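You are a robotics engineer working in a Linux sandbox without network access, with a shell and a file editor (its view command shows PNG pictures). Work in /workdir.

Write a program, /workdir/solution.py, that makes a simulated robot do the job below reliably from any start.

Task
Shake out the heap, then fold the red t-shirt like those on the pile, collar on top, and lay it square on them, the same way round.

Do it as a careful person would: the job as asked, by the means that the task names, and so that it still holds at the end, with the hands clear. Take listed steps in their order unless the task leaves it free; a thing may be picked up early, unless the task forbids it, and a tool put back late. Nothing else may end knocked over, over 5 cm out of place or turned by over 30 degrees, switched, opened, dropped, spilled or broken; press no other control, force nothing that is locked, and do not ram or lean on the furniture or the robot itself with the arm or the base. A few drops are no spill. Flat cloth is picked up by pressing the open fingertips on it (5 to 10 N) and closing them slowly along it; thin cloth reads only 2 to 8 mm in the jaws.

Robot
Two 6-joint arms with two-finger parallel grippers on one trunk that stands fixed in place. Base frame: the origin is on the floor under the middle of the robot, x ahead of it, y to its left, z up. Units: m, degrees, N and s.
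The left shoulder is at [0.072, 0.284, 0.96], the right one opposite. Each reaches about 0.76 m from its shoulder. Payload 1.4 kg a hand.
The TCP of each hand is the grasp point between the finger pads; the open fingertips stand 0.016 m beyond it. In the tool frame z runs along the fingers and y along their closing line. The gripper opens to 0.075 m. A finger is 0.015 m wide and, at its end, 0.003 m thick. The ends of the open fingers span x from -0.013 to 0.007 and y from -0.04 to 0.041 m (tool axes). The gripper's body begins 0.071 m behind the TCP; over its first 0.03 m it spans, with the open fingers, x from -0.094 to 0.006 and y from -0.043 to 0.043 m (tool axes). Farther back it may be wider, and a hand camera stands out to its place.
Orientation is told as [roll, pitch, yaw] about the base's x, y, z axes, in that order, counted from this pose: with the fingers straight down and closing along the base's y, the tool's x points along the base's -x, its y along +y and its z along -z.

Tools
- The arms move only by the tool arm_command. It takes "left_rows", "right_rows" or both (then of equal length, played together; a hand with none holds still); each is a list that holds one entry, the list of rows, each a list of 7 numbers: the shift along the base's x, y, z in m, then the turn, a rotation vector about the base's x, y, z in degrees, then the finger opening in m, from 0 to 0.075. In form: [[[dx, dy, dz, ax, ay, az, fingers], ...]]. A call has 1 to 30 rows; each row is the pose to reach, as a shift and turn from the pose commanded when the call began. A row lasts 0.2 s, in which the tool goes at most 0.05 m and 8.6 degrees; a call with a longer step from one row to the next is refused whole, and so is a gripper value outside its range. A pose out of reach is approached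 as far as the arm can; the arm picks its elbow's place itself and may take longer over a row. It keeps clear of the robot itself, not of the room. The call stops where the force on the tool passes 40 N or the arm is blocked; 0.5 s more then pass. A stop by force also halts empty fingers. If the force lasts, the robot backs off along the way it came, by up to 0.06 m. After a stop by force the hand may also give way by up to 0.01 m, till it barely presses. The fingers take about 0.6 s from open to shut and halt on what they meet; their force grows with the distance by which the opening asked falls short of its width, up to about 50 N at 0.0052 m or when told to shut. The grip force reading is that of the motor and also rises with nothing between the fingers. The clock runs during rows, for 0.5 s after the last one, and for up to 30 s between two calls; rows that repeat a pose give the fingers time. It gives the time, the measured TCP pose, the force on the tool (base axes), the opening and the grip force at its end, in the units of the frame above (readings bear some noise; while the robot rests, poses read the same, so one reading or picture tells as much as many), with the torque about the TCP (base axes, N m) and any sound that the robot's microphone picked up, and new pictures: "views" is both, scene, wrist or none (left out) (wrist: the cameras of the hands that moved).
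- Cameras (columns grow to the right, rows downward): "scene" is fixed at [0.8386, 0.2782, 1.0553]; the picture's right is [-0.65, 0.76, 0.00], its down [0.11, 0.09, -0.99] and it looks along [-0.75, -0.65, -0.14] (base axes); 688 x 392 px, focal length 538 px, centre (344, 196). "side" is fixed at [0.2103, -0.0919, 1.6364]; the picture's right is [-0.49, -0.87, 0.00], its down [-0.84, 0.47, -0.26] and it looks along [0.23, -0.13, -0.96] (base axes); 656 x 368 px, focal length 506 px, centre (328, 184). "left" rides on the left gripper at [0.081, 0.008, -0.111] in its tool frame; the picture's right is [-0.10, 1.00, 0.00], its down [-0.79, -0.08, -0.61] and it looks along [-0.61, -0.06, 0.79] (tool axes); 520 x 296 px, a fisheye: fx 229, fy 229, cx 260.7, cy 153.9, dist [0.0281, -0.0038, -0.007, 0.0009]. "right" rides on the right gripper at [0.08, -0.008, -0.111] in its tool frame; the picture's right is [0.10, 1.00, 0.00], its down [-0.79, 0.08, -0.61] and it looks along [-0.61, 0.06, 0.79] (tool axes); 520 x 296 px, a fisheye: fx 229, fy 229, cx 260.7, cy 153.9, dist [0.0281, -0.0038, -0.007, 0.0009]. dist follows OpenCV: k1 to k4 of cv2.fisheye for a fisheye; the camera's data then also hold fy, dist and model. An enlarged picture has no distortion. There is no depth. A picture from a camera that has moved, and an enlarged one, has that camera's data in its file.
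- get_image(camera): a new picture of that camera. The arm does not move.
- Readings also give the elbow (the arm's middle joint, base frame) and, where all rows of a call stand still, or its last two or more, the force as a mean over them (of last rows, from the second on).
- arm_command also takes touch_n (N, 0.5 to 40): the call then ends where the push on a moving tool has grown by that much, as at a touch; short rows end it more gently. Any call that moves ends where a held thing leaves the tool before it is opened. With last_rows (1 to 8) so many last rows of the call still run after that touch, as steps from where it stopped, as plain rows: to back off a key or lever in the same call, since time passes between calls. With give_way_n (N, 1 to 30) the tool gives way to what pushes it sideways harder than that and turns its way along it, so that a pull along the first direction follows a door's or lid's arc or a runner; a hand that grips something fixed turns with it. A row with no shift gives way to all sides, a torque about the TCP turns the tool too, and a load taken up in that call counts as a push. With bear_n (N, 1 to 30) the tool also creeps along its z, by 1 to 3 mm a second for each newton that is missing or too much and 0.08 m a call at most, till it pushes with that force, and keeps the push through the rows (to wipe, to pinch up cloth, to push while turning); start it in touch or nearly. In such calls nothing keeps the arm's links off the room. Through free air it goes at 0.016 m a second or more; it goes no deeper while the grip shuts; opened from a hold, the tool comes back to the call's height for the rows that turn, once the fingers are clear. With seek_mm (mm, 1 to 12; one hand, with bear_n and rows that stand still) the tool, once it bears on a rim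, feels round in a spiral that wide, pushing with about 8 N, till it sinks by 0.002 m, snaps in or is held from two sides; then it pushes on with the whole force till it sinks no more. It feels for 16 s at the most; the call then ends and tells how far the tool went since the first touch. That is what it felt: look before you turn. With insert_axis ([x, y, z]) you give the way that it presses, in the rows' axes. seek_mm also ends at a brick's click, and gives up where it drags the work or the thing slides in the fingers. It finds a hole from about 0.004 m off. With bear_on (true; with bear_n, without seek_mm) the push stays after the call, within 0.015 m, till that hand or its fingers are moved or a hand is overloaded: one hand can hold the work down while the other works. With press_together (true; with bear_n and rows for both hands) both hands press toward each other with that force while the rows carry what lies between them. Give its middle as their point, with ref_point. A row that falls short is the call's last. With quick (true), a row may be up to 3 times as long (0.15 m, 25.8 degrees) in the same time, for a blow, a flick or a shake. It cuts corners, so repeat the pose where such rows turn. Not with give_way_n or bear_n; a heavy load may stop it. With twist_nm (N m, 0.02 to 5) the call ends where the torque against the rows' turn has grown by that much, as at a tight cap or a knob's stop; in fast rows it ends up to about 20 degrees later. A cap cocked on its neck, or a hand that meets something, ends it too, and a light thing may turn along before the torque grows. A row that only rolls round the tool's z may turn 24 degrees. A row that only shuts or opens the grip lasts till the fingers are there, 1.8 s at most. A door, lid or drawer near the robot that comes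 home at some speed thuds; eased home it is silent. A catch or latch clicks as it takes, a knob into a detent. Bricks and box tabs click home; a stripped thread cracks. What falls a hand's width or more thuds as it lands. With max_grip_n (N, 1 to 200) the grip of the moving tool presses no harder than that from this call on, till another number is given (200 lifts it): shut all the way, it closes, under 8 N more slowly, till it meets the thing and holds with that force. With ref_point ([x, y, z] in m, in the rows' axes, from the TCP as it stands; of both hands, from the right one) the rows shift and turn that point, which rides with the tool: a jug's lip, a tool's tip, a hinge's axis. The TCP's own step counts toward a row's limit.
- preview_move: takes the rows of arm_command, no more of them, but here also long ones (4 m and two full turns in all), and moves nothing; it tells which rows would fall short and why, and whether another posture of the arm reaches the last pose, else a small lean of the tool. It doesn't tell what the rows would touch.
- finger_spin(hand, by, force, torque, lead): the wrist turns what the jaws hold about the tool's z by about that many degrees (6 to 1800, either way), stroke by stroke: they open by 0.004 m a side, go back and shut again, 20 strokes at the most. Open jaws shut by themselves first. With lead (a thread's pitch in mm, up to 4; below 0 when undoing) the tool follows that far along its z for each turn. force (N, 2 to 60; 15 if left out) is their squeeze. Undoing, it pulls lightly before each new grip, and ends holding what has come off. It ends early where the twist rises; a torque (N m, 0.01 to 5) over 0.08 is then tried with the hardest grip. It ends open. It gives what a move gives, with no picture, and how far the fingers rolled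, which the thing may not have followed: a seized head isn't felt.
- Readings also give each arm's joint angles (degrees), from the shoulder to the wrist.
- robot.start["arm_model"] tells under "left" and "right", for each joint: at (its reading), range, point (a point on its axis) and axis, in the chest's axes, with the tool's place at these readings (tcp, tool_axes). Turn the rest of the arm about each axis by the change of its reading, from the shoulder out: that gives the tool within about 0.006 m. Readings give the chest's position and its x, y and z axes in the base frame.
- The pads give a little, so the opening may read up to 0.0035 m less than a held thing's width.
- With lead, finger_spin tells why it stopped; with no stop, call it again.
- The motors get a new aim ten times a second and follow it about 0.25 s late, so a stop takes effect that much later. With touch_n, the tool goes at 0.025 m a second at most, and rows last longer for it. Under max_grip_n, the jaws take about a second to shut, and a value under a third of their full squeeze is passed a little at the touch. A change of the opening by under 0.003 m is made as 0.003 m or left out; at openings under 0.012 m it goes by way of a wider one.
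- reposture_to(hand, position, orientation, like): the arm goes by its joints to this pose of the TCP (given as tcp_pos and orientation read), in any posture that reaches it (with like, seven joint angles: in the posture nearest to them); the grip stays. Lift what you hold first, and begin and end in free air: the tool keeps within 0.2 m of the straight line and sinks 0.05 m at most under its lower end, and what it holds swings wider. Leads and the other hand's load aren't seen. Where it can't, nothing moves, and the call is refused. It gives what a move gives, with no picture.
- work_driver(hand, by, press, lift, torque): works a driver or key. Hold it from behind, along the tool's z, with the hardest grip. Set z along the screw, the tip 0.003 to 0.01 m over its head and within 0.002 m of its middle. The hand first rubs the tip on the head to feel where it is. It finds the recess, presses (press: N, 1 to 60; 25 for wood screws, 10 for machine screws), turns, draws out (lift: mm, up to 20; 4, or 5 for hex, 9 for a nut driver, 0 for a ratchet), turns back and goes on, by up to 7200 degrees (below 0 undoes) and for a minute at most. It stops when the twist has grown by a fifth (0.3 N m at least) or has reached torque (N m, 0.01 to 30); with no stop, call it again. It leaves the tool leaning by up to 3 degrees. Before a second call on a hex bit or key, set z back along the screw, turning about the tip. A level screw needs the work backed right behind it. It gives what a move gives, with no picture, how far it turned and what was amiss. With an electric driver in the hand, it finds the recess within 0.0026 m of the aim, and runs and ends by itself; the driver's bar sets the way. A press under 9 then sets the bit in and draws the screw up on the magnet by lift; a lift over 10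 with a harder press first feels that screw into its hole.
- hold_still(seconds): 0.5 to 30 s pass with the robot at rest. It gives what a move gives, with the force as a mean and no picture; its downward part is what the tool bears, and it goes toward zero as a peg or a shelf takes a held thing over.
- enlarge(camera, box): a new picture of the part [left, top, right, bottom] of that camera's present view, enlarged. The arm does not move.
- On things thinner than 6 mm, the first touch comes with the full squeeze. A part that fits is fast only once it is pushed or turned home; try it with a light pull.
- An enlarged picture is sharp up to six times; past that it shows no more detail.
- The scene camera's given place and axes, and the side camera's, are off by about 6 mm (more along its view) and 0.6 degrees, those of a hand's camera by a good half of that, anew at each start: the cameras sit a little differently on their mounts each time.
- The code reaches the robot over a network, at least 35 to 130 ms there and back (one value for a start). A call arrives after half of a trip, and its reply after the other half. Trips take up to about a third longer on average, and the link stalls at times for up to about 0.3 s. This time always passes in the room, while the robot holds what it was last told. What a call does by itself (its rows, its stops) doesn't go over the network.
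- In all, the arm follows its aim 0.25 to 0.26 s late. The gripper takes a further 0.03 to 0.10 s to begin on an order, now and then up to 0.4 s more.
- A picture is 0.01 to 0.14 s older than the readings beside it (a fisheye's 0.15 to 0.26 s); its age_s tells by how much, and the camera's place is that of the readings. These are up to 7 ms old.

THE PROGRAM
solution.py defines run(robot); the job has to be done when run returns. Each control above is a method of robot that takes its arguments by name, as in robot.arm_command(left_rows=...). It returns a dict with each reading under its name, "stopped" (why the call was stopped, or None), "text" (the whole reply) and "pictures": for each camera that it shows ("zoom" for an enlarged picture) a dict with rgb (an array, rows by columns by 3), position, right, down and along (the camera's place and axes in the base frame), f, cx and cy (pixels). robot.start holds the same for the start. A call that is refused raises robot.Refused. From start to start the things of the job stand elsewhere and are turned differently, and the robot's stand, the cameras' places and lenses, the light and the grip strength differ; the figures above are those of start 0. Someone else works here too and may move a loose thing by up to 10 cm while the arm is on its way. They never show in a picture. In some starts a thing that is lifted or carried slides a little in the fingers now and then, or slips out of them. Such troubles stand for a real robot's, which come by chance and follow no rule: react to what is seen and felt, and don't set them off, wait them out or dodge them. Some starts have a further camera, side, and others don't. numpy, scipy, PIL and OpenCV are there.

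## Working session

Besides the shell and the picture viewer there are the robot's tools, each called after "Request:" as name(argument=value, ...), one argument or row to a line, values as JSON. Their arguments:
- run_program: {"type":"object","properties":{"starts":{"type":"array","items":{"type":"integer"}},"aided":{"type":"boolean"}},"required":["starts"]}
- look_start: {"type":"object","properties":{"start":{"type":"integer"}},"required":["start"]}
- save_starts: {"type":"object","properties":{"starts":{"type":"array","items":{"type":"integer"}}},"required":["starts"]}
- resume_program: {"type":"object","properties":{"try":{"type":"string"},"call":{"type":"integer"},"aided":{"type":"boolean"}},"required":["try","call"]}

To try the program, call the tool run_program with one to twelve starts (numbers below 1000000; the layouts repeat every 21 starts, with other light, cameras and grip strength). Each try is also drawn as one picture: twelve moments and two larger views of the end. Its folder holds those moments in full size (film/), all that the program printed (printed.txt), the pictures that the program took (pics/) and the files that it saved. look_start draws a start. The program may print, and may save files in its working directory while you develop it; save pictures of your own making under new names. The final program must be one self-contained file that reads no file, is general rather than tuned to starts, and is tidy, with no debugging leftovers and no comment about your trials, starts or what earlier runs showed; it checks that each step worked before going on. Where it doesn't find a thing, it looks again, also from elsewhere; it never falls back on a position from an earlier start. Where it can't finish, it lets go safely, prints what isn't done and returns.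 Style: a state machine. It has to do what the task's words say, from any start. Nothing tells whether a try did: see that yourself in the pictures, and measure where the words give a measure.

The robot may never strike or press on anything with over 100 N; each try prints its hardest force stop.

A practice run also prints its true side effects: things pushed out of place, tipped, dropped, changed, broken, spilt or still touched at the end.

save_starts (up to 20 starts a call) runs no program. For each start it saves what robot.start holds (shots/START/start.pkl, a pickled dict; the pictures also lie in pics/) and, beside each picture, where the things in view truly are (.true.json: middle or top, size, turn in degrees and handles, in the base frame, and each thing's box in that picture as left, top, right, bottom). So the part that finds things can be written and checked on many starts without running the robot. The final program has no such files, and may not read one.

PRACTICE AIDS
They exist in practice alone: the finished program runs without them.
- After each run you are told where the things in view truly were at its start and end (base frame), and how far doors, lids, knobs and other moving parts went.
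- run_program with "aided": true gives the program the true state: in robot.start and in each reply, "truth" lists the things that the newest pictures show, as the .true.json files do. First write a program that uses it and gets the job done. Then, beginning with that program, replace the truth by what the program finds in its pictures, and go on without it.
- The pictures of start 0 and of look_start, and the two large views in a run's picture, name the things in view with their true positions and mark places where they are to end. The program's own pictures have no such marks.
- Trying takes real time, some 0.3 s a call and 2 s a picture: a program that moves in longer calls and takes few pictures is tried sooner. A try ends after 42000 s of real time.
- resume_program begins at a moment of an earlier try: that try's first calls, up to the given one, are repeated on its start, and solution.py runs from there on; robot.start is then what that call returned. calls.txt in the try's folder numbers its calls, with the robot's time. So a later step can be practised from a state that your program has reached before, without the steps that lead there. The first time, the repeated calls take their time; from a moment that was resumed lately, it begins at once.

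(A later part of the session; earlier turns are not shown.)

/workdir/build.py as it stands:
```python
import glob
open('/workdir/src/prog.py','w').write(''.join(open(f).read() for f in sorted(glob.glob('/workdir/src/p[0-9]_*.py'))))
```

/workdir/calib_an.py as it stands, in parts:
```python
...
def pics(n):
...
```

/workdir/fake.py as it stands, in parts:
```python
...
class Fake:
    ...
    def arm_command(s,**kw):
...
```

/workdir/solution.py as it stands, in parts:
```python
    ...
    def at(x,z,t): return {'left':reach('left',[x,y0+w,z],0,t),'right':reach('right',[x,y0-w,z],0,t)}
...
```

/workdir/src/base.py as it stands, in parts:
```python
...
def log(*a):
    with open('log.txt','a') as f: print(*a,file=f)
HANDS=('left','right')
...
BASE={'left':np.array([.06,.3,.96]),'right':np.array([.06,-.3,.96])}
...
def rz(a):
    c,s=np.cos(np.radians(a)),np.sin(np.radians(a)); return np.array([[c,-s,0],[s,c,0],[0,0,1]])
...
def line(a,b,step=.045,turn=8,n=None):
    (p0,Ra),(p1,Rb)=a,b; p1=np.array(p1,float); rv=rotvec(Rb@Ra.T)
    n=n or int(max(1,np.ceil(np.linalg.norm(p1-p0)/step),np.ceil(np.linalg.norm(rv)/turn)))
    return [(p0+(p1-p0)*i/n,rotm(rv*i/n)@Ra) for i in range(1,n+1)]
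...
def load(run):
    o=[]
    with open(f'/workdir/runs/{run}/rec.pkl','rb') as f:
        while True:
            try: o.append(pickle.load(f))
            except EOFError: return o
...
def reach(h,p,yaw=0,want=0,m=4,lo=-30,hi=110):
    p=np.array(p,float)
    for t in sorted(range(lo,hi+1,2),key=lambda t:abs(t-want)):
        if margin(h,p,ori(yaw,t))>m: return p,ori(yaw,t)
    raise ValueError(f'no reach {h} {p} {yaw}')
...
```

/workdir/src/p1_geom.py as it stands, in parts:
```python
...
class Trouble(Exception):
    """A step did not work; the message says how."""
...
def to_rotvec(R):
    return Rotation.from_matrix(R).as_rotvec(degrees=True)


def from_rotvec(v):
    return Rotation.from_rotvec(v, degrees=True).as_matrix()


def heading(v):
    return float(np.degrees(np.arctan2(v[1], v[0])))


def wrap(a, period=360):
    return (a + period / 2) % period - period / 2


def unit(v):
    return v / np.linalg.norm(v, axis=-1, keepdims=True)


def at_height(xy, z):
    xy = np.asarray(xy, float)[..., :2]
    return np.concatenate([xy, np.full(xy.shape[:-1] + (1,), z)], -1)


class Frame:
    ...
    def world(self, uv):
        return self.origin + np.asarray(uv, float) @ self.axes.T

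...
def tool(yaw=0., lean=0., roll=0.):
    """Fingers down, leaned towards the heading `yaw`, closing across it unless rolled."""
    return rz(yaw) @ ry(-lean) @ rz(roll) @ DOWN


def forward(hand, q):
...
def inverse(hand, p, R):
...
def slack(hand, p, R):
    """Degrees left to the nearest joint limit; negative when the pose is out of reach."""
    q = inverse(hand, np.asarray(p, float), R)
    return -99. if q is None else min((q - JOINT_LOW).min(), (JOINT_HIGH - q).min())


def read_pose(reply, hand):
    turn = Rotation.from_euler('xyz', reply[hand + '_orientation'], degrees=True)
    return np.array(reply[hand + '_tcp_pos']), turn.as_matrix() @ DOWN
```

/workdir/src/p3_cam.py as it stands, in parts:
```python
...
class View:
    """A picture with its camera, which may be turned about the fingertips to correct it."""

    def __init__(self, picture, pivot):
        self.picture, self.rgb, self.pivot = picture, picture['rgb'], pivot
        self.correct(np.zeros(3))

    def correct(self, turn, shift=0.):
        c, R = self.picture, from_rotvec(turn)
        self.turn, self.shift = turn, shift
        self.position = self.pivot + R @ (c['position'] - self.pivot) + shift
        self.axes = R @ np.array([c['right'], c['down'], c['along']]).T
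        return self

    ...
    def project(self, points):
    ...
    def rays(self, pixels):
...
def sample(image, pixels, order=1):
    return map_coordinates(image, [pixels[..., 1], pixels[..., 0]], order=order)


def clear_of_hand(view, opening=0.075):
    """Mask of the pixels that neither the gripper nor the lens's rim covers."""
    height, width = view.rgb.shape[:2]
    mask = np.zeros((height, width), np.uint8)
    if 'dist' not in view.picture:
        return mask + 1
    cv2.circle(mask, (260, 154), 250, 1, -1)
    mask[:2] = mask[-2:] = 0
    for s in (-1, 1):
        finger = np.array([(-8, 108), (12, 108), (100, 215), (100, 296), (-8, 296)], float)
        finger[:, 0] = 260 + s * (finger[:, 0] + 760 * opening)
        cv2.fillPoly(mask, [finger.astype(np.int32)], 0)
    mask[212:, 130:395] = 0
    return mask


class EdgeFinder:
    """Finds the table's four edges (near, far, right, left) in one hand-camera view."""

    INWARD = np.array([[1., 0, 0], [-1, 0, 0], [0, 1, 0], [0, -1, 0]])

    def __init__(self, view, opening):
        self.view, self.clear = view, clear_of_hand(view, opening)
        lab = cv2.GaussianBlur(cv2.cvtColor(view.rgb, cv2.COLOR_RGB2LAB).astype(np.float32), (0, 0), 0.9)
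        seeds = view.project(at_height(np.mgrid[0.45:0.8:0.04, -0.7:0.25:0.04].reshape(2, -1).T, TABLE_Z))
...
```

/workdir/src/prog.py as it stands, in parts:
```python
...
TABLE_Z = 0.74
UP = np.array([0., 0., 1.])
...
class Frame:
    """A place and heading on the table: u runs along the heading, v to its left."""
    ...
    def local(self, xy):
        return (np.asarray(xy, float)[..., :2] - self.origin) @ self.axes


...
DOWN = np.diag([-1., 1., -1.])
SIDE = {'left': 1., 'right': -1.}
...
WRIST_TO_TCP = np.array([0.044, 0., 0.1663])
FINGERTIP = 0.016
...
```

View /workdir/view/a.jpg

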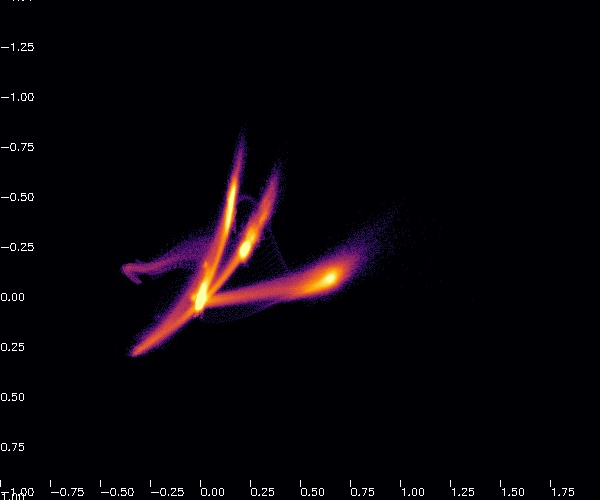

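```bash
cd /workdir; cat > src/p2_arms.py <<'E'


def leaning(hand, p, yaw=0., lean=0., roll=0., room=4., limits=(-30, 110)):
    """The pose at p whose lean is nearest to the wished one and within reach."""
    p = np.array(p, float)
    for trial in sorted(range(limits[0], limits[1] + 1, 2), key=lambda t: abs(t - lean)):
        R = tool(yaw, trial, roll)
        if slack(hand, p, R) > room:
            return p, R
    raise Trouble(f'the {hand} hand cannot reach {np.round(p, 2)}')


# ------------------------------------------------------------------ motion

class Arms:
    """Keeps the commanded poses and sends rows to the robot."""

    def __init__(self, robot):
        self.robot, self.reply = robot, robot.start
        self.aim = {h: read_pose(self.reply, h) for h in HANDS}
        self.opening = {h: self.width(h) if self.width(h) > 0.015 else 0. for h in HANDS}

    def width(self, hand):
        return min(self.reply[hand + '_gripper_width'], 0.075)

    def path(self, *hands):
        return Path(self, hands or HANDS)

    def play(self, rows, views=None, **options):
        count = len(next(iter(rows.values())))
        for first in range(0, count, 30):
            part = {h: r[first:first + 30] for h, r in rows.items()}
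            arguments = {h + '_rows': [[[*map(float, p - self.aim[h][0]), *map(float, to_rotvec(R @ self.aim[h][1].T)),
                                         float(opening)] for p, R, opening in r]] for h, r in part.items()}
            if views and first + 30 >= count:
                arguments['views'] = views
            try:
                self.reply = self.robot.arm_command(**arguments, **options)
            except self.robot.Refused as refusal:
                raise Trouble(f'a move was refused: {refusal}')
            short = next((line for line in self.reply['text'].splitlines() if 'out of reach' in line), None)
            cut = self.reply['stopped'] or short
            for h, r in part.items():
                self.aim[h] = read_pose(self.reply, h) if cut else r[-1][:2]
                self.opening[h] = r[-1][2]
                if cut:
                    self.opening[h] = self.width(h) if self.width(h) > 0.02 or r[0][2] > 0 else 0.
            if cut and not ('touch_n' in options and self.reply['stopped']):
                raise Trouble(cut)
            if cut:
                break
        return self.reply


class Path:
    """Rows for one or both hands, put together stretch by stretch."""

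    def __init__(self, arms, hands):
        self.arms, self.rows = arms, {h: [] for h in hands}
        self.at, self.opening = dict(arms.aim), dict(arms.opening)

    @staticmethod
    def _between(hand, start, goal, count, by_joints):
        steps = np.arange(1, count + 1) / count
        if by_joints:
            a, b = inverse(hand, *start), inverse(hand, *goal)
            if a is not None and b is not None:
                return [forward(hand, a + (b - a) * s) for s in steps]
        turn = to_rotvec(goal[1] @ start[1].T)
        return [(start[0] + (goal[0] - start[0]) * s, from_rotvec(turn * s) @ start[1]) for s in steps]

    def to(self, goals, step=0.047, turn=8.3, rows=1, by_joints=False, opening=None):
        """Move the given hands together, in as few rows as the step and turn per row allow."""
        goals = {h: (np.array(g[0], float), g[1]) for h, g in goals.items()}
        while True:
            poses = {h: self._between(h, self.at[h], g, rows, by_joints) for h, g in goals.items()}
            need = max([max(np.linalg.norm(b[0] - a[0]) / step, np.linalg.norm(to_rotvec(b[1] @ a[1].T)) / turn)
                        for h in poses for a, b in zip([self.at[h]] + poses[h], poses[h])], default=0)
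            if need <= 1:
                break
            rows = max(rows + 1, int(rows * need))
        for h in self.rows:
            begin = self.opening[h]
            if h in goals:
                self.at[h] = goals[h]
                self.opening[h] = begin if opening is None else opening
            widths = np.linspace(begin, self.opening[h], rows + 1)[1:]
            self.rows[h] += [(*pose, w) for pose, w in zip(poses.get(h, [self.at[h]] * rows), widths)]
        return self

    def by(self, shift, hands=None, **how):
        return self.to({h: (self.at[h][0] + shift, self.at[h][1]) for h in hands or self.rows}, **how)

    def wait(self, rows=1):
        return self.to({}, rows=rows)

    def fingers(self, opening, hands=None):
        """Set the opening for the rows that follow."""
        self.opening.update({h: opening for h in hands or self.rows})
        return self

    def run(self, **options):
        rows, self.rows = self.rows, {h: [] for h in self.rows}
        reply = self.arms.play(rows, **options)
        self.at, self.opening = dict(self.arms.aim), dict(self.arms.opening)
        return reply
E
python3 - <<'E'
s=open('/workdir/src/p3_cam.py').read()
i=s.index('class EdgeFinder'); s=s[:i]
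s=s.replace('''    def __init__(self, picture, pivot):
        self.picture, self.rgb, self.pivot = picture, picture['rgb'], pivot
        self.correct(np.zeros(3))
''','''    def __init__(self, picture, hand, reply):
        self.picture, self.rgb, self.hand = picture, picture['rgb'], hand
        self.pivot, R = read_pose(reply, hand)
        azimuth = heading(self.pivot - R @ WRIST_TO_TCP - BASE[hand])
        pitch_axis = rz(azimuth)[:, 1]
        self.wrist_axes = np.array([pitch_axis, unit(np.cross(pitch_axis, R[:, 2])), R[:, 2]]).T
        self.clear = clear_of_hand(picture, reply[hand + '_gripper_width'])
        self.correct(np.zeros(3))
''')
a=s.index('def clear_of_hand'); s=s[:a]+'''def clear_of_hand(picture, opening):
    """Mask of the pixels that neither the gripper nor the lens's rim covers."""
    mask = np.zeros(picture['rgb'].shape[:2], np.uint8)
    if 'dist' not in picture:
        return mask + 1
    cv2.circle(mask, (260, 154), 250, 1, -1)
    mask[:2] = mask[-2:] = 0
    for s in (-1, 1):
        finger = np.array([(-14, 108), (14, 108), (100, 215), (100, 296), (-14, 296)], float)
        finger[:, 0] = 260 + s * (finger[:, 0] + 760 * opening)
        cv2.fillPoly(mask, [finger.astype(np.int32)], 0)
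    mask[212:, 130:395] = 0
    return mask


def table_colour(view):
    """The table top's colour as this camera shows it."""
    pixels = view.project(at_height(np.mgrid[0.42:0.8:0.02, -0.9:0.28:0.02].reshape(2, -1).T, TABLE_Z))
    pixels = pixels[sample(view.clear, pixels, 0) > 0].astype(int)
    colours = view.rgb[pixels[:, 1], pixels[:, 0]].astype(float)
    return np.median(colours[colours[:, 2] >= np.median(colours[:, 2])], 0) if len(colours) > 30 else None


class TableEdges:
    """The table's near edge (0) and left edge (1) as one hand-camera view shows them."""

    INWARD = np.array([[1., 0, 0], [0, -1, 0]])

    def __init__(self, view, white):
        self.view = view
        rgb = cv2.GaussianBlur(view.rgb.astype(np.float32), (0, 0), 0.9) / white
        light = rgb.mean(2)
        likeness = light - 1.5 * (rgb.max(2) - rgb.min(2))
        self.likeness = np.minimum(likeness / np.percentile(likeness[view.clear > 0], 85), 1.2)
        self.on_table = np.clip((self.likeness - 0.5) / 0.15, 0, 1) * view.clear
        self.rays = [np.zeros((0, 3))] * 2

    def _line(self, edge, offset, span, slope, count):
        """Pixels along an edge and the pixel directions that lead onto the table."""
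        along = np.linspace(*span, count)
        across = np.asarray(offset)[..., None] + np.asarray(slope)[..., None] * (along - np.mean(span))
        along = np.broadcast_to(along, across.shape)
        points = at_height(np.stack([along, across] if edge else [across, along], -1), TABLE_Z)
        pixels = self.view.project(points)
        normal = unit(np.gradient(pixels, axis=-2))[..., ::-1] * [1, -1]
        inward = self.view.project(points + 0.003 * self.INWARD[edge]) - pixels
        return pixels, normal * np.sign((normal * inward).sum(-1, keepdims=True))

    def search(self, edge, limits, span, most_slope):
        """Find the edge among the lines within these limits; returns its offset, or None."""
        offset, slope = np.meshgrid(np.arange(*limits, 0.003), np.arange(-most_slope, most_slope, 0.008))
        pixels, inward = self._line(edge, offset, span, slope, 50)
        inner, outer = pixels + 2.5 * inward, pixels - 2.5 * inward
        step = np.clip(sample(self.likeness, inner) - sample(self.likeness, outer), 0, 0.25)
        weight = sample(self.on_table, inner) * sample(self.on_table, pixels + 10 * inward)
        strength = (step * weight * sample(self.view.clear, outer, 0)).mean(-1)
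        best = np.unravel_index(strength.argmax(), strength.shape)
        if strength[best] > 0.035:
            self._trace(edge, *self._line(edge, offset[best], span, slope[best], 100))
            return offset[best]

    def _trace(self, edge, pixels, inward):
        """Keep the rays through the steepest steps close to a line."""
        s = np.arange(-4.5, 4.51, 0.5)
        across = pixels[:, None] + s[:, None] * inward[:, None]
        profile = sample(self.likeness, across)
        step = profile[:, 4:] - profile[:, :-4]
        rows, best = np.arange(len(step)), step.argmax(1).clip(1, step.shape[1] - 2)
        a, b, c = (step[rows, best + i] for i in (-1, 0, 1))
        found = pixels + (s[2:-2][best] + 0.25 * (a - c) / np.minimum(a - 2 * b + c, -1e-6))[:, None] * inward
        good = (b > 0.06) & (b >= a) & (b >= c) & (sample(self.view.clear, across, 0).min(1) > 0)
        self.rays[edge] = self.view.rays(found[good & (sample(self.on_table, across[:, -1]) > 0.5)]) @ self.view.axes

    def misfit(self, corner):
        """How far, in pixels, the traced edges lie off those through the table's corner."""
        normals = unit(np.cross(at_height(corner, TABLE_Z) - self.view.position, np.cross(self.INWARD, UP)))
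        return np.concatenate([r @ self.view.axes.T @ n for r, n in zip(self.rays, normals)]) * self.view.picture['f']


def robust_fit(misfits, priors, start):
    """Least squares that lets go of outliers among the misfits (pixels)."""
    x = np.array(start, float)
    for scale in (4., 0.7):
        def errors(y):
            m = misfits(y)
            return np.r_[0.5 * np.sign(m) * np.sqrt(np.log1p((m / scale) ** 2)), priors(y)]
        x = least_squares(errors, x, max_nfev=30).x
    misfits(x)
    return x


class Eyes:
    """Takes hand-camera pictures and corrects their cameras by the table's edges.

    The hands are truly turned a few degrees off their readings, about the fingertips.
    """

    def __init__(self, robot):
        self.robot = robot
        self.wrist_error = {h: np.zeros(3) for h in HANDS}
        self.white, self.corner, self.seen = {}, None, []

    def view(self, reply, hand):
        view = View(reply['pictures'][hand], hand, reply)
        return view.correct(view.wrist_axes @ self.wrist_error[hand])

    def calibrate(self, reply):
        """Add this reply's pictures to those that fix the table's near left corner and the wrists' errors."""
        for hand in HANDS:
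            if hand in reply['pictures']:
                view = self.view(reply, hand)
                white = self.white.get(hand, table_colour(view))
                if white is not None:
                    self.white[hand] = white
                    self.seen.append(TableEdges(view, white))
                    self._find_edges(self.seen[-1], 0.05)
        if self.corner is None:
            return False

        def misfits(x):
            for edges, own in zip(self.seen, x[8:].reshape(-1, 6)):
                wrist = x[2:8].reshape(2, 3)[HANDS.index(edges.view.hand)]
                edges.view.correct(edges.view.wrist_axes @ wrist + own[:3], own[3:] / 1000)
            return np.concatenate([edges.misfit(self.corner + x[:2] / 1000) for edges in self.seen])

        spread = np.r_[100, 100, [2.5, 1.5, 3.5] * 2, [0.7, 0.7, 0.7, 3, 3, 3] * len(self.seen)]
        x = robust_fit(misfits, lambda x: x / spread,
                       np.r_[0, 0, self.wrist_error['left'], self.wrist_error['right'], np.zeros(6 * len(self.seen))])
        self.corner = self.corner + x[:2] / 1000
        self.wrist_error = dict(zip(HANDS, x[2:8].reshape(2, 3)))
        return True

    def _find_edges(self, edges, doubt):
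        y = edges.view.position[1]
        half = 1.6 * (edges.view.position[2] - TABLE_Z)
        span = max(y - half, -0.95), min(y + half, 0.28)
        if self.corner is None:
            near = edges.search(0, (0.12, 0.55), span, 0.16)
            left = near and edges.search(1, (0.15, 0.6), (near + 0.04, near + 0.45), 0.16)
            self.corner = np.array([near, left]) if left else None
        else:
            near, left = self.corner
            doubt_left = doubt * (1 + 2 * abs(left - y))
            edges.search(0, (near - doubt, near + doubt), span, 3 * doubt)
            edges.search(1, (left - doubt_left, left + doubt_left), (near + 0.02, near + min(half, 0.55)), 3 * doubt)

    def survey(self, reply, hand):
        """A view from afar, set right by the table's edges in it."""
        view = self.view(reply, hand)
        edges, turn = TableEdges(view, self.white[hand]), view.turn
        self._find_edges(edges, 0.03)

        def misfits(x):
            view.correct(turn + x[:3], x[3:] / 1000)
            return edges.misfit(self.corner)

        robust_fit(misfits, lambda x: x / [0.8, 0.8, 0.8, 3, 3, 3], np.zeros(6))
        return view

    def enlarged(self, view, reply, points):
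        """A sharper picture of these points from the camera that took the view."""
        pixels = view.project(points)
        size = view.rgb.shape[1::-1]
        low = np.clip(pixels.min(0), 0, np.subtract(size, 24))
        high = np.clip(pixels.max(0), low + 24, size)
        picture = self.robot.enlarge(camera=view.hand, box=[int(v) for v in (*low, *high)])['pictures']['zoom']
        return View(picture, view.hand, reply).correct(view.turn, view.shift)

    def top(self, view, z, box=(0.1, 1.05, -0.6, 0.45), cell=0.002):
        return TopView(view, self.white[view.hand], z, box, cell)


class TopView:
    """A picture redrawn as a map of the plane at height z: rows run along x, columns along y."""

    def __init__(self, view, white, z, box, cell):
        self.view, self.z, self.cell, self.origin = view, z, cell, np.array([box[0], box[2]])
        self.points = np.moveaxis(np.mgrid[box[0]:box[1]:cell, box[2]:box[3]:cell], 0, -1)
        pixels = view.project(at_height(self.points, z)).astype(np.float32)
        self.rgb = (cv2.remap(view.rgb, pixels, None, cv2.INTER_CUBIC) + 3.) / (white + 3)
        self.clear = cv2.remap(view.clear, pixels, None, cv2.INTER_NEAREST) > 0
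        r, g, b = np.moveaxis(np.log(cv2.GaussianBlur(self.rgb, (0, 0), 1.)), -1, 0)
        self.hue, self.chroma = np.degrees(np.arctan2(g - b, r - g)), np.hypot(g - b, r - g)

    def coloured(self, hues, chroma):
        mask = (self.hue > hues[0]) & (self.hue < hues[1]) & (self.chroma > chroma) & (self.rgb.max(2) > 0.15)
        return cv2.morphologyEx(mask.astype(np.uint8), cv2.MORPH_OPEN, np.ones((3, 3), np.uint8))

    def outline(self, mask):
        """The outline of the largest patch, as points on the table, and its area."""
        contours = cv2.findContours(mask, cv2.RETR_EXTERNAL, cv2.CHAIN_APPROX_NONE)[0]
        if not contours:
            return np.zeros((0, 2)), 0.
        contour = max(contours, key=cv2.contourArea)
        return self.origin + contour[:, 0, ::-1] * self.cell, cv2.contourArea(contour) * self.cell ** 2

    def value(self, image, points, order=1):
        return sample(image, ((points - self.origin) / self.cell)[..., ::-1], order)
'''
open('/workdir/src/p3_cam.py','w').write(s)
E
cat > src/p4_things.py <<'E'


# ------------------------------------------------------------------ things

RED = (-15, 30), 0.33
CARDBOARD = (34, 63), 0.17
TRAY_HEIGHT = 0.055
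PILE_TOP, SHIRT_ON_PILE = TABLE_Z + 0.042, 0.021


class Box(Frame):
    """A rectangle on the table; `half` holds half its length (along u) and half its width."""

    def __init__(self, x, y, angle, half):
        super().__init__(x, y, angle)
        self.half = np.array(half, float)

    def corners(self):
        return self.world(self.half * [(-1, -1), (1, -1), (1, 1), (-1, 1)])

    def turned_to(self, angle):
        """The same rectangle, described by the one of its four headings nearest to angle."""
        quarters = int(np.round(wrap(angle - self.angle) / 90))
        return Box(*self.origin, wrap(self.angle + 90 * quarters), self.half[::-1] if quarters % 2 else self.half)


def outside(polygon, points):
    """Signed distance of points from a convex, anticlockwise polygon."""
    normals = unit(np.roll(polygon, -1, 0) - polygon)[:, ::-1] * [1, -1]
    return ((points[:, None] - polygon) * normals).sum(-1).max(1)


def fit_box(top, mask, depth):
    """The upright box with its top in the map's plane that has the mask's outline, and the misfit."""
    outline, area = top.outline(mask)
    if area < 0.015:
        return None, 1.
    (x, y), size, angle = cv2.minAreaRect(outline.astype(np.float32))
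    outline = outline[top.value(cv2.erode(top.clear.astype(np.uint8), np.ones((5, 5))), outline, 0) > 0]
    if len(outline) < 100:
        return None, 1.
    eye = top.view.position
    shrink = (eye[2] - top.z) / (eye[2] - top.z + depth)

    def errors(p):
        rim = Box(*p[:3], p[3:]).corners()
        hull = np.vstack([rim, eye[:2] + (rim - eye[:2]) * shrink])
        return outside(hull[cv2.convexHull(hull.astype(np.float32), returnPoints=False)[:, 0]], outline)

    fit = least_squares(errors, [x, y, angle, size[0] / 2, size[1] / 2], loss='cauchy', f_scale=0.003,
                        x_scale=[1, 1, 400, 1, 1])
    return Box(*fit.x[:3], fit.x[3:]), float(np.percentile(abs(fit.fun), 70))


def find_tray(eyes, view):
    near, left = eyes.corner
    top = eyes.top(view, TABLE_Z + TRAY_HEIGHT, (near - 0.05, near + 0.68, -0.75, left))
    mask = cv2.morphologyEx(top.coloured(*CARDBOARD), cv2.MORPH_CLOSE, np.ones((5, 5), np.uint8))
    tray, misfit = fit_box(top, mask, TRAY_HEIGHT)
    return tray.turned_to(0) if misfit < 0.005 and tray.half.min() > 0.07 else None


def pile_mask(top):
    """Cloth that is neither red nor cardboard."""
    return top.coloured((65, 181), 0.22) | top.coloured((-181, -60), 0.15)


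def find_pile(eyes, view):
    near, left = eyes.corner
    top = eyes.top(view, PILE_TOP - 0.005, (near - 0.02, near + 0.66, left - 1.38, -0.4))
    pile, misfit = fit_box(top, top.coloured((65, 110), 0.25), SHIRT_ON_PILE - 0.01)
    if misfit > 0.008 or pile.half.min() < 0.07:
        return None
    return pile.turned_to(pile.angle + (90 if pile.half[1] > pile.half[0] else 0))
E
python3 build.py; cat > /tmp/t.py <<'E'
import sys,time,pickle; sys.path.insert(0,'/workdir/src')
import base; from prog import *
np.set_printoptions(precision=1,suppress=True,linewidth=200)
for n in [0,1,2,3,5,6,7,8,9,12,13,14]:
    L=base.load(f'008_start{n}'); t=time.time(); E=Eyes(None); E.calibrate(L[0][3]); c0=E.corner.copy(); E.calibrate(L[2][3])
    T={t['name'][:8]:t for l in L[:3] for t in l[3]['truth']}
    if n<12: T.update({t['name'][:8]:t for r in pickle.load(open(f'runs/006_start{n}/log.pkl','rb')) for t in r['truth']})
    s=f"{n} {wrap(c0*1000,50).round()} {wrap(E.corner*1000,50).round()} {E.wrist_error['left']} {E.wrist_error['right']}"
    E.corner=(E.corner*20).round()/20
    for h in HANDS:
        b=find_tray(E,E.survey(L[2][3],h)); tr=T['cardboar']
        s+=' | None' if b is None else f" | {((b.origin-tr['centre'][:2])*1000).round()} {wrap(b.angle-tr['yaw'],90):.0f} {(b.half*2000).round()}"
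    b=find_pile(E,E.survey(L[1][3],'right')); tr=T.get('folded y',dict(centre=[0,0],yaw=0))
    s+=' | None' if b is None else f" | {((b.origin-tr['centre'][:2])*1000).round()} {wrap(b.angle-tr['yaw']-90,180):.0f} {(b.half*2000).round()}"
    print(s,'%.1fs'%(time.time()-t))
E
python3 /tmp/t.py
```

```text
0 [ -8. -23.] [-9. -3.] [ 5.7 -0.1  0.6] [ 0.9  1.2 -1.9] | [ 9. -7.] 0 [202. 264.] | [ 2. -2.] -0 [195. 253.] | [ -4. -13.] 1 [208. 174.] 1.5s
1 [-4. -3.] [-2. -2.] [ 0.7 -0.1  1.3] [ 1.3 -0.6  4.7] | [ 3. -1.] 1 [197. 257.] | [-10.  -5.] 1 [213. 250.] | [ -2. -17.] 2 [207. 173.] 1.5s
2 [-2. -6.] [-2. -5.] [ 1.8 -0.2  0.1] [ 2.8  0.3 -4. ] | [ 2. -0.] 0 [196. 256.] | [ -8. -85.] 0 [195. 416.] | [  6. -26.] 2 [214. 173.] 1.2s
3 [ 3. 16.] [4. 2.] [-1.9  0.2 -0.1] [-1.9 -0.9 -2. ] | [-2.  5.] 0 [190. 247.] | [-206.  -66.] -0 [618. 252.] | [-5. -5.] 2 [204. 168.] 1.3s
5 [-2. 11.] [-0.  3.] [-0.9 -1.  -1.9] [ 0.2  1.1 -0.1] | [-4. -0.] 0 [191. 250.] | [-0.  1.] 0 [191. 252.] | [ -1. -15.] 1 [208. 173.] 1.3s
6 [-7.  1.] [-6.  1.] [-2.3 -0.3  1.9] [ 0.3  1.1 -3.2] | [-1.  3.] -0 [192. 250.] | [-114.  -67.] 0 [456. 254.] | [-4. -9.] 2 [206. 170.] 1.1s
7 [-2. -1.] [-2.  1.] [ 1.4 -0.  -0.7] [ 1.6 -1.3  0.2] | [ 4. -6.] -1 [200. 260.] | None | [ -3. -11.] 1 [207. 174.] 1.2s
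8 [-0. -5.] [ 2. -4.] [ 1.7  0.  -2. ] [-2.8 -0.5 -1.9] | [3. 1.] 0 [198. 258.] | [-12.  -7.] -0 [215. 253.] | [-6.  3.] 1 [203. 170.] 1.5s
9 [-1. -9.] [-2. -5.] [-2.2 -1.4  0.3] [ 1.5 -0.5 -1.8] | [ 1. -2.] -0 [195. 255.] | [ 2. -2.] -0 [194. 255.] | [-3. -8.] 1 [204. 175.] 1.3s
12 [  1. -25.] [ 0. 19.] [-0.7 -0.2 -1. ] [ 3.7  1.5 -1.1] | [-1. -3.] -0 [193. 252.] | [12. -5.] 1 [179. 254.] | [  2. -27.] 1 [213. 179.] 1.3s
13 [-1.  2.] [-1.  6.] [-0.7  0.5 -1.6] [ 0.3 -1.1  3.6] | [-0. -4.] 1 [190. 250.] | [  5. -39.] 1 [183. 325.] | [ 572. -632.] -69 [207. 174.] 1.5s
14 [-10.   7.] [ -9. -10.] [ 4.1 -0.6  0.1] [ 0.9 -1.5 -1.5] | [  8. -10.] -0 [202. 262.] | [ 2. -4.] 0 [194. 256.] | [-4. -8.] 1 [206. 173.] 1.2s
```

```bash
cd /workdir; cat > /tmp/t.py <<'E'
import sys,time,pickle; sys.path.insert(0,'/workdir/src')
import base; from prog import *
ims=[]; ms=[]
def show(top): return (np.clip(top.rgb[::-1,::-1,::-1],0,1.4)*180).astype(np.uint8).copy()
def px(top,p): return (np.array(top.rgb.shape[1::-1])-1-((p-top.origin)/top.cell)[...,::-1]).round().astype(np.int32)
for n in [0,5,6,8]:
    L=base.load(f'008_start{n}'); E=Eyes(None); E.calibrate(L[0][3]); E.calibrate(L[2][3]); E.corner=(E.corner*20).round()/20
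    R=pickle.load(open(f'runs/006_start{n}/log.pkl','rb')); T={t['name'][:8]:t for r in R for t in r['truth']}; y=T['folded y']; c=y['centre']
    top=E.top(E.survey(R[1],'right'),.777,(c[0]-.19,c[0]+.19,c[1]-.19,c[1]+.19),.001); im=show(top)
    cv2.polylines(im,[px(top,Box(*c[:2],y['yaw'],(.0945,.1145)).corners())],True,(0,0,255)); ims.append(im)
    top=E.top(E.survey(L[2][3],'right'),.795,(.1,.86,-.4,.36)); im=show(top); im[top.coloured(*CARDBOARD)[::-1,::-1]>0,1]=255; ms.append(im[:380,:380])
cv2.imwrite('view/a.jpg',np.vstack([np.hstack([i[:380,:380] for i in ims]),np.hstack(ms)]))
E
python3 /tmp/t.py
```

```text
(no output)
```

View /workdir/view/a.jpg

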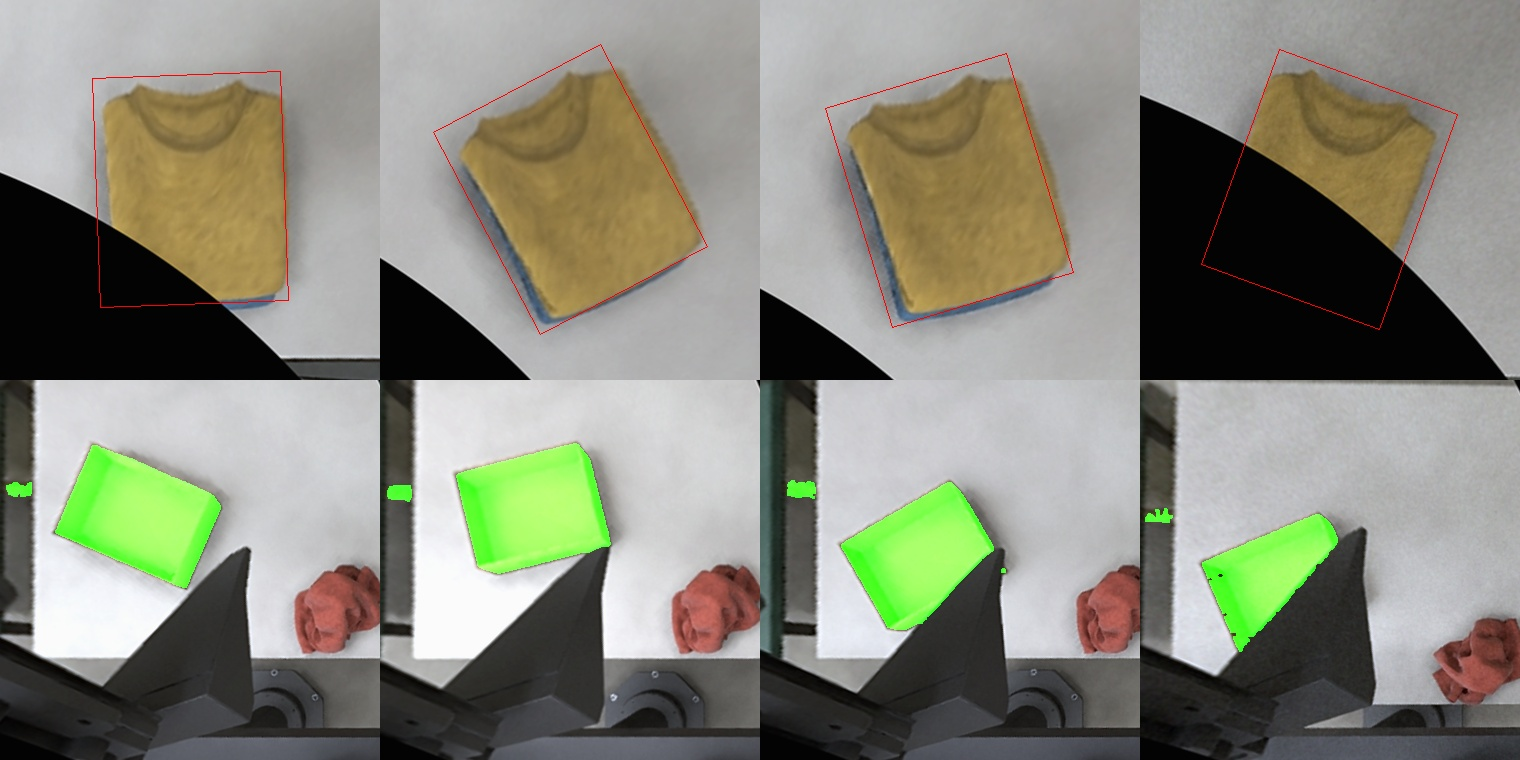

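```bash
cd /workdir; cat > src/dev.py <<'E'
import sys,time,pickle,re,os
sys.path.insert(0,'/workdir/src')
import numpy as np, cv2
np.set_printoptions(precision=3,suppress=True,linewidth=200)
def log(*a):
    with open('log.txt','a') as f: print(*a,file=f)
def start_no(): return int(re.search(r'start(\d+)',os.getcwd()).group(1))
class Rec:
    """Dev wrapper: logs and keeps every reply."""
    def __init__(s,robot):
        s._r=robot; s.start=robot.start; s.Refused=robot.Refused; s.n=0; s.T={}; s.job=None; s.dump('start',{},robot.start)
    def dump(s,name,kw,r):
        for t in r.get('truth',[]): s.T[t['name']]=t
        with open('rec.pkl','ab') as f: pickle.dump((s.n,name,kw,r),f)
    def __getattr__(s,name):
        def call(**kw):
            t=time.time(); r=getattr(s._r,name)(**kw); s.n+=1; s.dump(name,kw,r)
            if name=='arm_command':
                extra=[l for l in r['text'].split('\n') if l and not l.startswith(('t:','left_','right_','chest','left joint','right joint'))]
                o=f"#{s.n} t{r['t']:.1f} {time.time()-t:.0f}s"
                for h in('left','right'):
                    if h+'_rows' in kw: o+=f" | {h[0]} {np.array(r[h+'_tcp_pos'])} F{np.array(r[h+'_force']).round().astype(int)} w{r[h+'_gripper_width']*1000:.1f} g{r[h+'_grip_force']:.0f}"
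                log(o,r['stopped'] or '',*extra)
                for t in r.get('truth',[]):
                    if t['name'].startswith('red') and kw.get('views')=='both': log('     truth',t['own_corners'],t['neck'],t['lies_open'],t['top_z'])
            return r
        return call
def load(run):
    o=[]
    with open(f'/workdir/runs/{run}/rec.pkl','rb') as f:
        while True:
            try: o.append(pickle.load(f))
            except EOFError: return o
def picture(top): return (np.clip(top.rgb[::-1,::-1,::-1],0,1.4)*180).astype(np.uint8).copy()
def px(top,p): return (np.array(top.rgb.shape[1::-1])-1-((np.asarray(p)[...,:2]-top.origin)/top.cell)[...,::-1]).round().astype(np.int32)
def sheet(ims,cols,out='/workdir/view/a.jpg'):
    H=max(i.shape[0] for i in ims); W=max(i.shape[1] for i in ims); ims=[np.pad(i,((0,H-i.shape[0]),(0,W-i.shape[1]),(0,0))) for i in ims]
    while len(ims)%cols: ims.append(np.zeros_like(ims[0]))
    cv2.imwrite(out,np.vstack([np.hstack(ims[i:i+cols]) for i in range(0,len(ims),cols)]))
E
cat > src/p5_moves.py <<'E'


# ------------------------------------------------------------------- moves

SURVEY = forward('right', [51, -8, 50, 82, 105, -112])
ASIDE = {h: forward(h, [-10, 0, 55, 82, 90, 0]) for h in HANDS}
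PRESS = 0.010


def fingertips_at(hand, point, yaw=0., free=20., lean=0., room=4.):
    """A pose with the fingertips at the point, closing across `yaw` give or take `free`, and fairly upright."""
    options = [(abs(t - lean) + 30 * (d / max(free, 1)) ** 2, yaw + d, t)
               for d in np.arange(-free, free + 1, 5.) for t in range(-30, 47, 2)]
    for _, y, t in sorted(options):
        R = tool(y, t)
        p = np.asarray(point, float) - FINGERTIP * R[:, 2]
        if slack(hand, p, R) > room and slack(hand, p + 0.05 * UP, R) > 1:
            return p, R
    raise Trouble(f'the {hand} hand cannot reach {np.round(point, 2)}')


def pinch(arms, poses, opening=0.04, lift=0.03):
    """Press the open fingertips on the cloth, close them along it and raise it a little."""
    path = arms.path(*poses).fingers(opening)
    path.to({h: (p + 0.05 * UP, R) for h, (p, R) in poses.items()}, by_joints=True)
    path.to({h: (p - PRESS * UP, R) for h, (p, R) in poses.items()}, step=0.025).by(-0.001 * UP)
    path.by(0.002 * UP, opening=0.014, rows=3).by(0.001 * UP, opening=0.).by(0.003 * UP, rows=3)
    path.by((lift + 0.005) * UP, step=0.02).run()
    return [h for h in poses if arms.width(h) < 0.0008]


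def let_go(path, hands, opening=0.03, back=0.05):
    path.by(0.001 * UP, hands, opening=opening).by(0.002 * UP, hands, rows=2)
    return path.to({h: (path.at[h][0] - back * path.at[h][1][:, 2] + 0.02 * UP, path.at[h][1]) for h in hands}, step=0.03)
E
python3 build.py; cat > solution.py <<'E'
import sys; sys.path.insert(0,'/workdir/src')
from dev import *
from prog import *
def run(robot):
    robot=Rec(robot); A=Arms(robot); E=Eyes(robot)
    E.calibrate(load('008_start13')[0][3]); near,left=E.corner
    s=robot.T['red t-shirt']; hem=sorted(np.array(s['own_corners'][:2]),key=lambda p:-p[1])
    P=A.path().fingers(0.); P.to({'left':leaning('left',[near+.02,left-.08,.82],0,-16),'right':SURVEY},by_joints=True).wait(2); E.calibrate(P.run(views='wrist')); near,left=E.corner; log('corner',E.corner,E.wrist_error)
    pinch(A,{h:fingertips_at(h,at_height(a[:2]+[.012,-.008*SIDE[h]],.742),free=0) for h,a in zip(HANDS,hem)})
    w=.148; y0=-.07
    def at(x,z,t): return {h:leaning(h,[x,y0+SIDE[h]*w,z],0,t) for h in HANDS}
    def fling(k):
        P=A.path(); P.to(at(.42,1.0,40)).to(at(.33 if k!=1 else .56,1.22,70)).run()
        rows=[(.42,1.22,70),(.55,1.21,78),(.66,1.17,82),(.67,1.04,74),(.63,.91,54),(.57,.83,36)]
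        if k==1: rows=[(.5,1.22,70),(.39,1.22,70),(.33,1.22,70)]+rows
        if k==2: rows.insert(3,(.67,1.15,82))
        for r in rows: P.to(at(*r),step=.149,turn=25)
        r=P.run(quick=True,views='both'); return robot.T['red t-shirt']['neck'][0]
    res=[fling(k) for k in range(3)]; k=int(np.argmax(res)); log('fling',res)
    if res[2]<res[k]-.03: fling(k)
    P=A.path(); P.to(at(near+.04,.768,10),step=.035); let_go(P,HANDS)
    cnt=[0]
    def look(P):
        P.to({'left':ASIDE['left'],'right':SURVEY},by_joints=True,opening=0.).wait(2); r=P.run(views='both')
        v=E.survey(r,'right'); z=E.enlarged(v,r,at_height([(.25,-.3),(.25,.15),(.75,-.3),(.75,.15)],.74)); top=E.top(v,.746); o,a=top.outline(top.coloured(*RED))
        cv2.imwrite(f'top{cnt[0]}.png',picture(E.top(z,.746,(.2,.8,-.35,.25),.001))); cnt[0]+=1; log('area',a,v.turn); return o
    o=look(P)
    def body(o,F,half):
        q=o[F.local(o)[:,0]<.22]
        def err(x):
            l=Frame(*x[:3]).local(q); return np.maximum(-l[:,0],abs(l[:,1])-x[3])
        x=least_squares(err,[*F.origin,F.angle,half],loss='cauchy',f_scale=.004,x_scale=[1,1,300,1]).x; log('body',x); return Frame(*x[:3]),x[3]
    F,half=body(o,Frame(near+.03,y0,0),.16); l=F.local(o); length=l[abs(l[:,1])<.08,0].max(); log('length',length)
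    W=.088
    def fold(h,u,v,P=None):
        s=SIDE[h]; miss=pinch(A,{h:fingertips_at(h,at_height(F.world([u,s*v]),.742),F.angle,15)},lift=.015); log('miss',miss)
        r=v-W; P=A.path(h)
        for a in(50,90,130,165): P.to({h:fingertips_at(h,at_height(F.world([u,s*(W+r*np.cos(np.radians(a)))]),.752+.7*r*np.sin(np.radians(a))),F.angle,25)},step=.03)
        P.to({h:fingertips_at(h,at_height(F.world([u,s*(W-r+.003)]),.756),F.angle,25)}).wait(1)
        P.by(.001*UP,opening=.025).by(.001*UP,rows=2).by([0,-s*.012,.008]).by([-.02,0,.05],step=.03).by([-.04,s*.14,.04]).run(views='wrist')
    P=A.path().fingers(.04); P.to({h:leaning(h,[.45,y0+SIDE[h]*.26,.9],0,10) for h in HANDS},by_joints=True).run()
    for h in HANDS:
        q=l[(l[:,0]>.27)&(l[:,0]<.42)]*[1,SIDE[h]]; m=q[:,1].max(); u=q[q[:,1]>m-.008,0].mean(); log('sleeve',h,u,m); fold(h,u,m-.01)
    look(A.path())
    P=A.path().fingers(.04); P.to({h:leaning(h,[.35,y0+SIDE[h]*.26,.9],0,0) for h in HANDS},by_joints=True).run()
    for h in HANDS: fold(h,.02,half-.009)
    o=look(A.path()); F,half=body(o,F,.09); l=F.local(o); length=l[abs(l[:,1])<.08,0].max(); log('length',length)
    def two(u,z): return {h:fingertips_at(h,at_height(F.world([u,SIDE[h]*(half-.008)]),z),F.angle-SIDE[h]*15,10) for h in HANDS}
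    log('miss',pinch(A,two(.018,.742))); P=A.path(); end=length-.06
    for f,z in((.2,.85),(.5,.91),(.8,.84),(1,.772)): P.to(two(.018+f*(end-.018),z),step=.04)
    P.wait(1); let_go(P,HANDS); o=look(P)
    (x,y),size,ang=cv2.minAreaRect(o.astype(np.float32)); B=Box(x,y,ang,np.array(size)/2).turned_to(F.angle); log('pack',B.origin,B.angle,B.half*2)
    corner=B.world(-B.half*[1,.55]); yaw=B.angle+25; d=rz(yaw)[:,0]
    def scoop(s,z,op,lean=72):
        R=tool(yaw,lean,-90); n=tool(yaw,lean+90)[:,2]; return {'right':(at_height(corner,z)+s*d-.016*R[:,2]+n*(op/2+.003),R)}
    P=A.path().fingers(.06,['right']); P.to({**scoop(-.02,.80,.06),'left':forward('left',[20,-10,100,82,90,0])},by_joints=True).to(scoop(-.02,.737,.06),step=.02).wait(1).run(views='both')
    P=A.path('right'); P.to(scoop(.07,.738,.06),step=.02).run(views='both')
    P.to(scoop(.07,.745,.014),opening=.014,rows=3).by(.001*UP,opening=0.).by(.003*UP,rows=3).run(views='both')
    P=A.path(); P.to({'right':leaning('right',[.52,-.12,.98],yaw,84,-90),'left':leaning('left',[.5,.17,.98],-60,20)},step=.03).wait(1).run(views='both')
E
cat > fake.py <<'E'
"""Kinematic stand-in to catch crashes and unreachable rows: python3 fake.py RUN:CALL ..."""
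import sys,os,pickle,runpy,re,json,glob; sys.path.insert(0,'/workdir/src')
from dev import *
import prog; from prog import *
class Fake:
    class Refused(Exception): pass
    def __init__(s,spec):
        T={}; run,c=spec.split(':'); L=load(run); L=L[:int(c)+1] if int(c)>=0 else L; s.start={}; pics={}
        for _,_,_,r in L:
            s.start.update(r); pics.update(r.get('pictures',{}))
            for t in r.get('truth',[]): T[t['name']]=t
        pics.setdefault('zoom',pics['scene']); s.start['pictures']=pics
        s.start['truth']=list(T.values()); s.start['stopped']=None; s.start['text']=''; s.r=dict(s.start); s.t0=s.r['t']; s.p={h:read_pose(s.r,h) for h in HANDS}; s.bad=[]; s.n=0
    def arm_command(s,**kw):
        r=s.r=dict(s.r); s.n+=1
        for h in HANDS:
            if h+'_rows' not in kw: continue
            rows=np.array(kw[h+'_rows'][0]); k=3 if kw.get('quick') else 1; prev=np.zeros(7)
            for i,w in enumerate(rows):
                assert np.linalg.norm(w[:3]-prev[:3])<=.05*k and np.linalg.norm(to_rotvec(from_rotvec(w[3:6])@from_rotvec(prev[3:6]).T))<=8.6*k,('step',h); prev=w
                p,R=s.p[h][0]+w[:3],from_rotvec(w[3:6])@s.p[h][1]
                if slack(h,p,R)<0: s.bad.append((s.n,h,i,p,inverse(h,p,R)))
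            s.p[h]=p,R; r[h+'_tcp_pos']=list(p); r[h+'_orientation']=list(Rotation.from_matrix(R@DOWN).as_euler('xyz',degrees=True)); r[h+'_gripper_width']=max(w[6],.003)
        r['t']=r['t']+.2*len(rows)+.6; return r
    def __getattr__(s,n): return lambda **kw:s.r
if __name__=='__main__':
  for spec in sys.argv[1:]:
    n=re.search(r'(\d+)(:-?\d+)?$',spec).group(1); d=f'/tmp/fake_start{n}'; os.makedirs(d,exist_ok=True); os.chdir(d); os.system('rm -f *'); f=Fake(spec)
    if os.path.exists('/tmp/patch.py'): exec(open('/tmp/patch.py').read())
    try: runpy.run_path('/workdir/solution.py')['run'](f)
    except Exception as e:
        import traceback; print(n,[l.strip()[:130] for l in traceback.format_exc().splitlines() if "File" in l or "Error" in l or 'Trouble' in l][-5:])
    print(spec,'t %.0f'%(f.r['t']-f.t0),len(f.bad),f.bad[:3])
E
cat > /tmp/patch.py <<'E'
k=[0]; _c=Eyes.calibrate
def cal(s,r):
    if s.corner is None: _c(s,r)
Eyes.calibrate=cal
def outl(s,m):
    k[0]+=1
    P=[(0,-.16),(.28,-.16),(.27,-.2),(.34,-.23),(.45,-.06),(.45,.06),(.34,.23),(.27,.2),(.28,.16),(0,.16)] if k[0]<3 else [(0,-.09),(.45,-.09),(.45,.09),(0,.09)] if k[0]==3 else [(.22,-.09),(.45,-.09),(.45,.09),(.22,.09)]
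    P=np.array(P)+[.28,-.07]; return np.vstack([np.linspace(a,b,50) for a,b in zip(P,np.roll(P,-1,0))]),.1
TopView.outline=outl
E
python3 fake.py 008_start13:22; grep -v "^#\|truth" /tmp/fake_start13/log.txt; python3 -c "
import sys; sys.path.insert(0,'src')
from prog import *; print(SURVEY[0], SURVEY[0]+SURVEY[1]@[.08,0,-.11])"
```

```text
13 ['File "/workdir/solution.py", line 43, in run', 'File "/workdir/solution.py", line 38, in fold', 'File "/workdir/src/prog.py", line 588, in fingertips_at', "raise Trouble(f'the {hand} hand cannot reach {np.round(point, 2)}')", 'prog.Trouble: the left hand cannot reach [ 0.61 -0.11  0.78]']
008_start13:22 t 43 0 []
corner [0.249 0.402] {'left': array([-0.794,  0.64 , -1.58 ]), 'right': array([-0.05 , -1.186,  3.769])}
fling [0.631, 0.631, 0.631]
area 0.1 [ 0.973  2.815 -1.507]
body [ 0.28 -0.07 -0.    0.16]
length 0.44999999999993784
sleeve left 0.3327490996397939 0.23
miss []
[ 0.31135323 -0.12061515  1.3320129 ] [ 0.29000358 -0.21558898  1.4270085 ]
```

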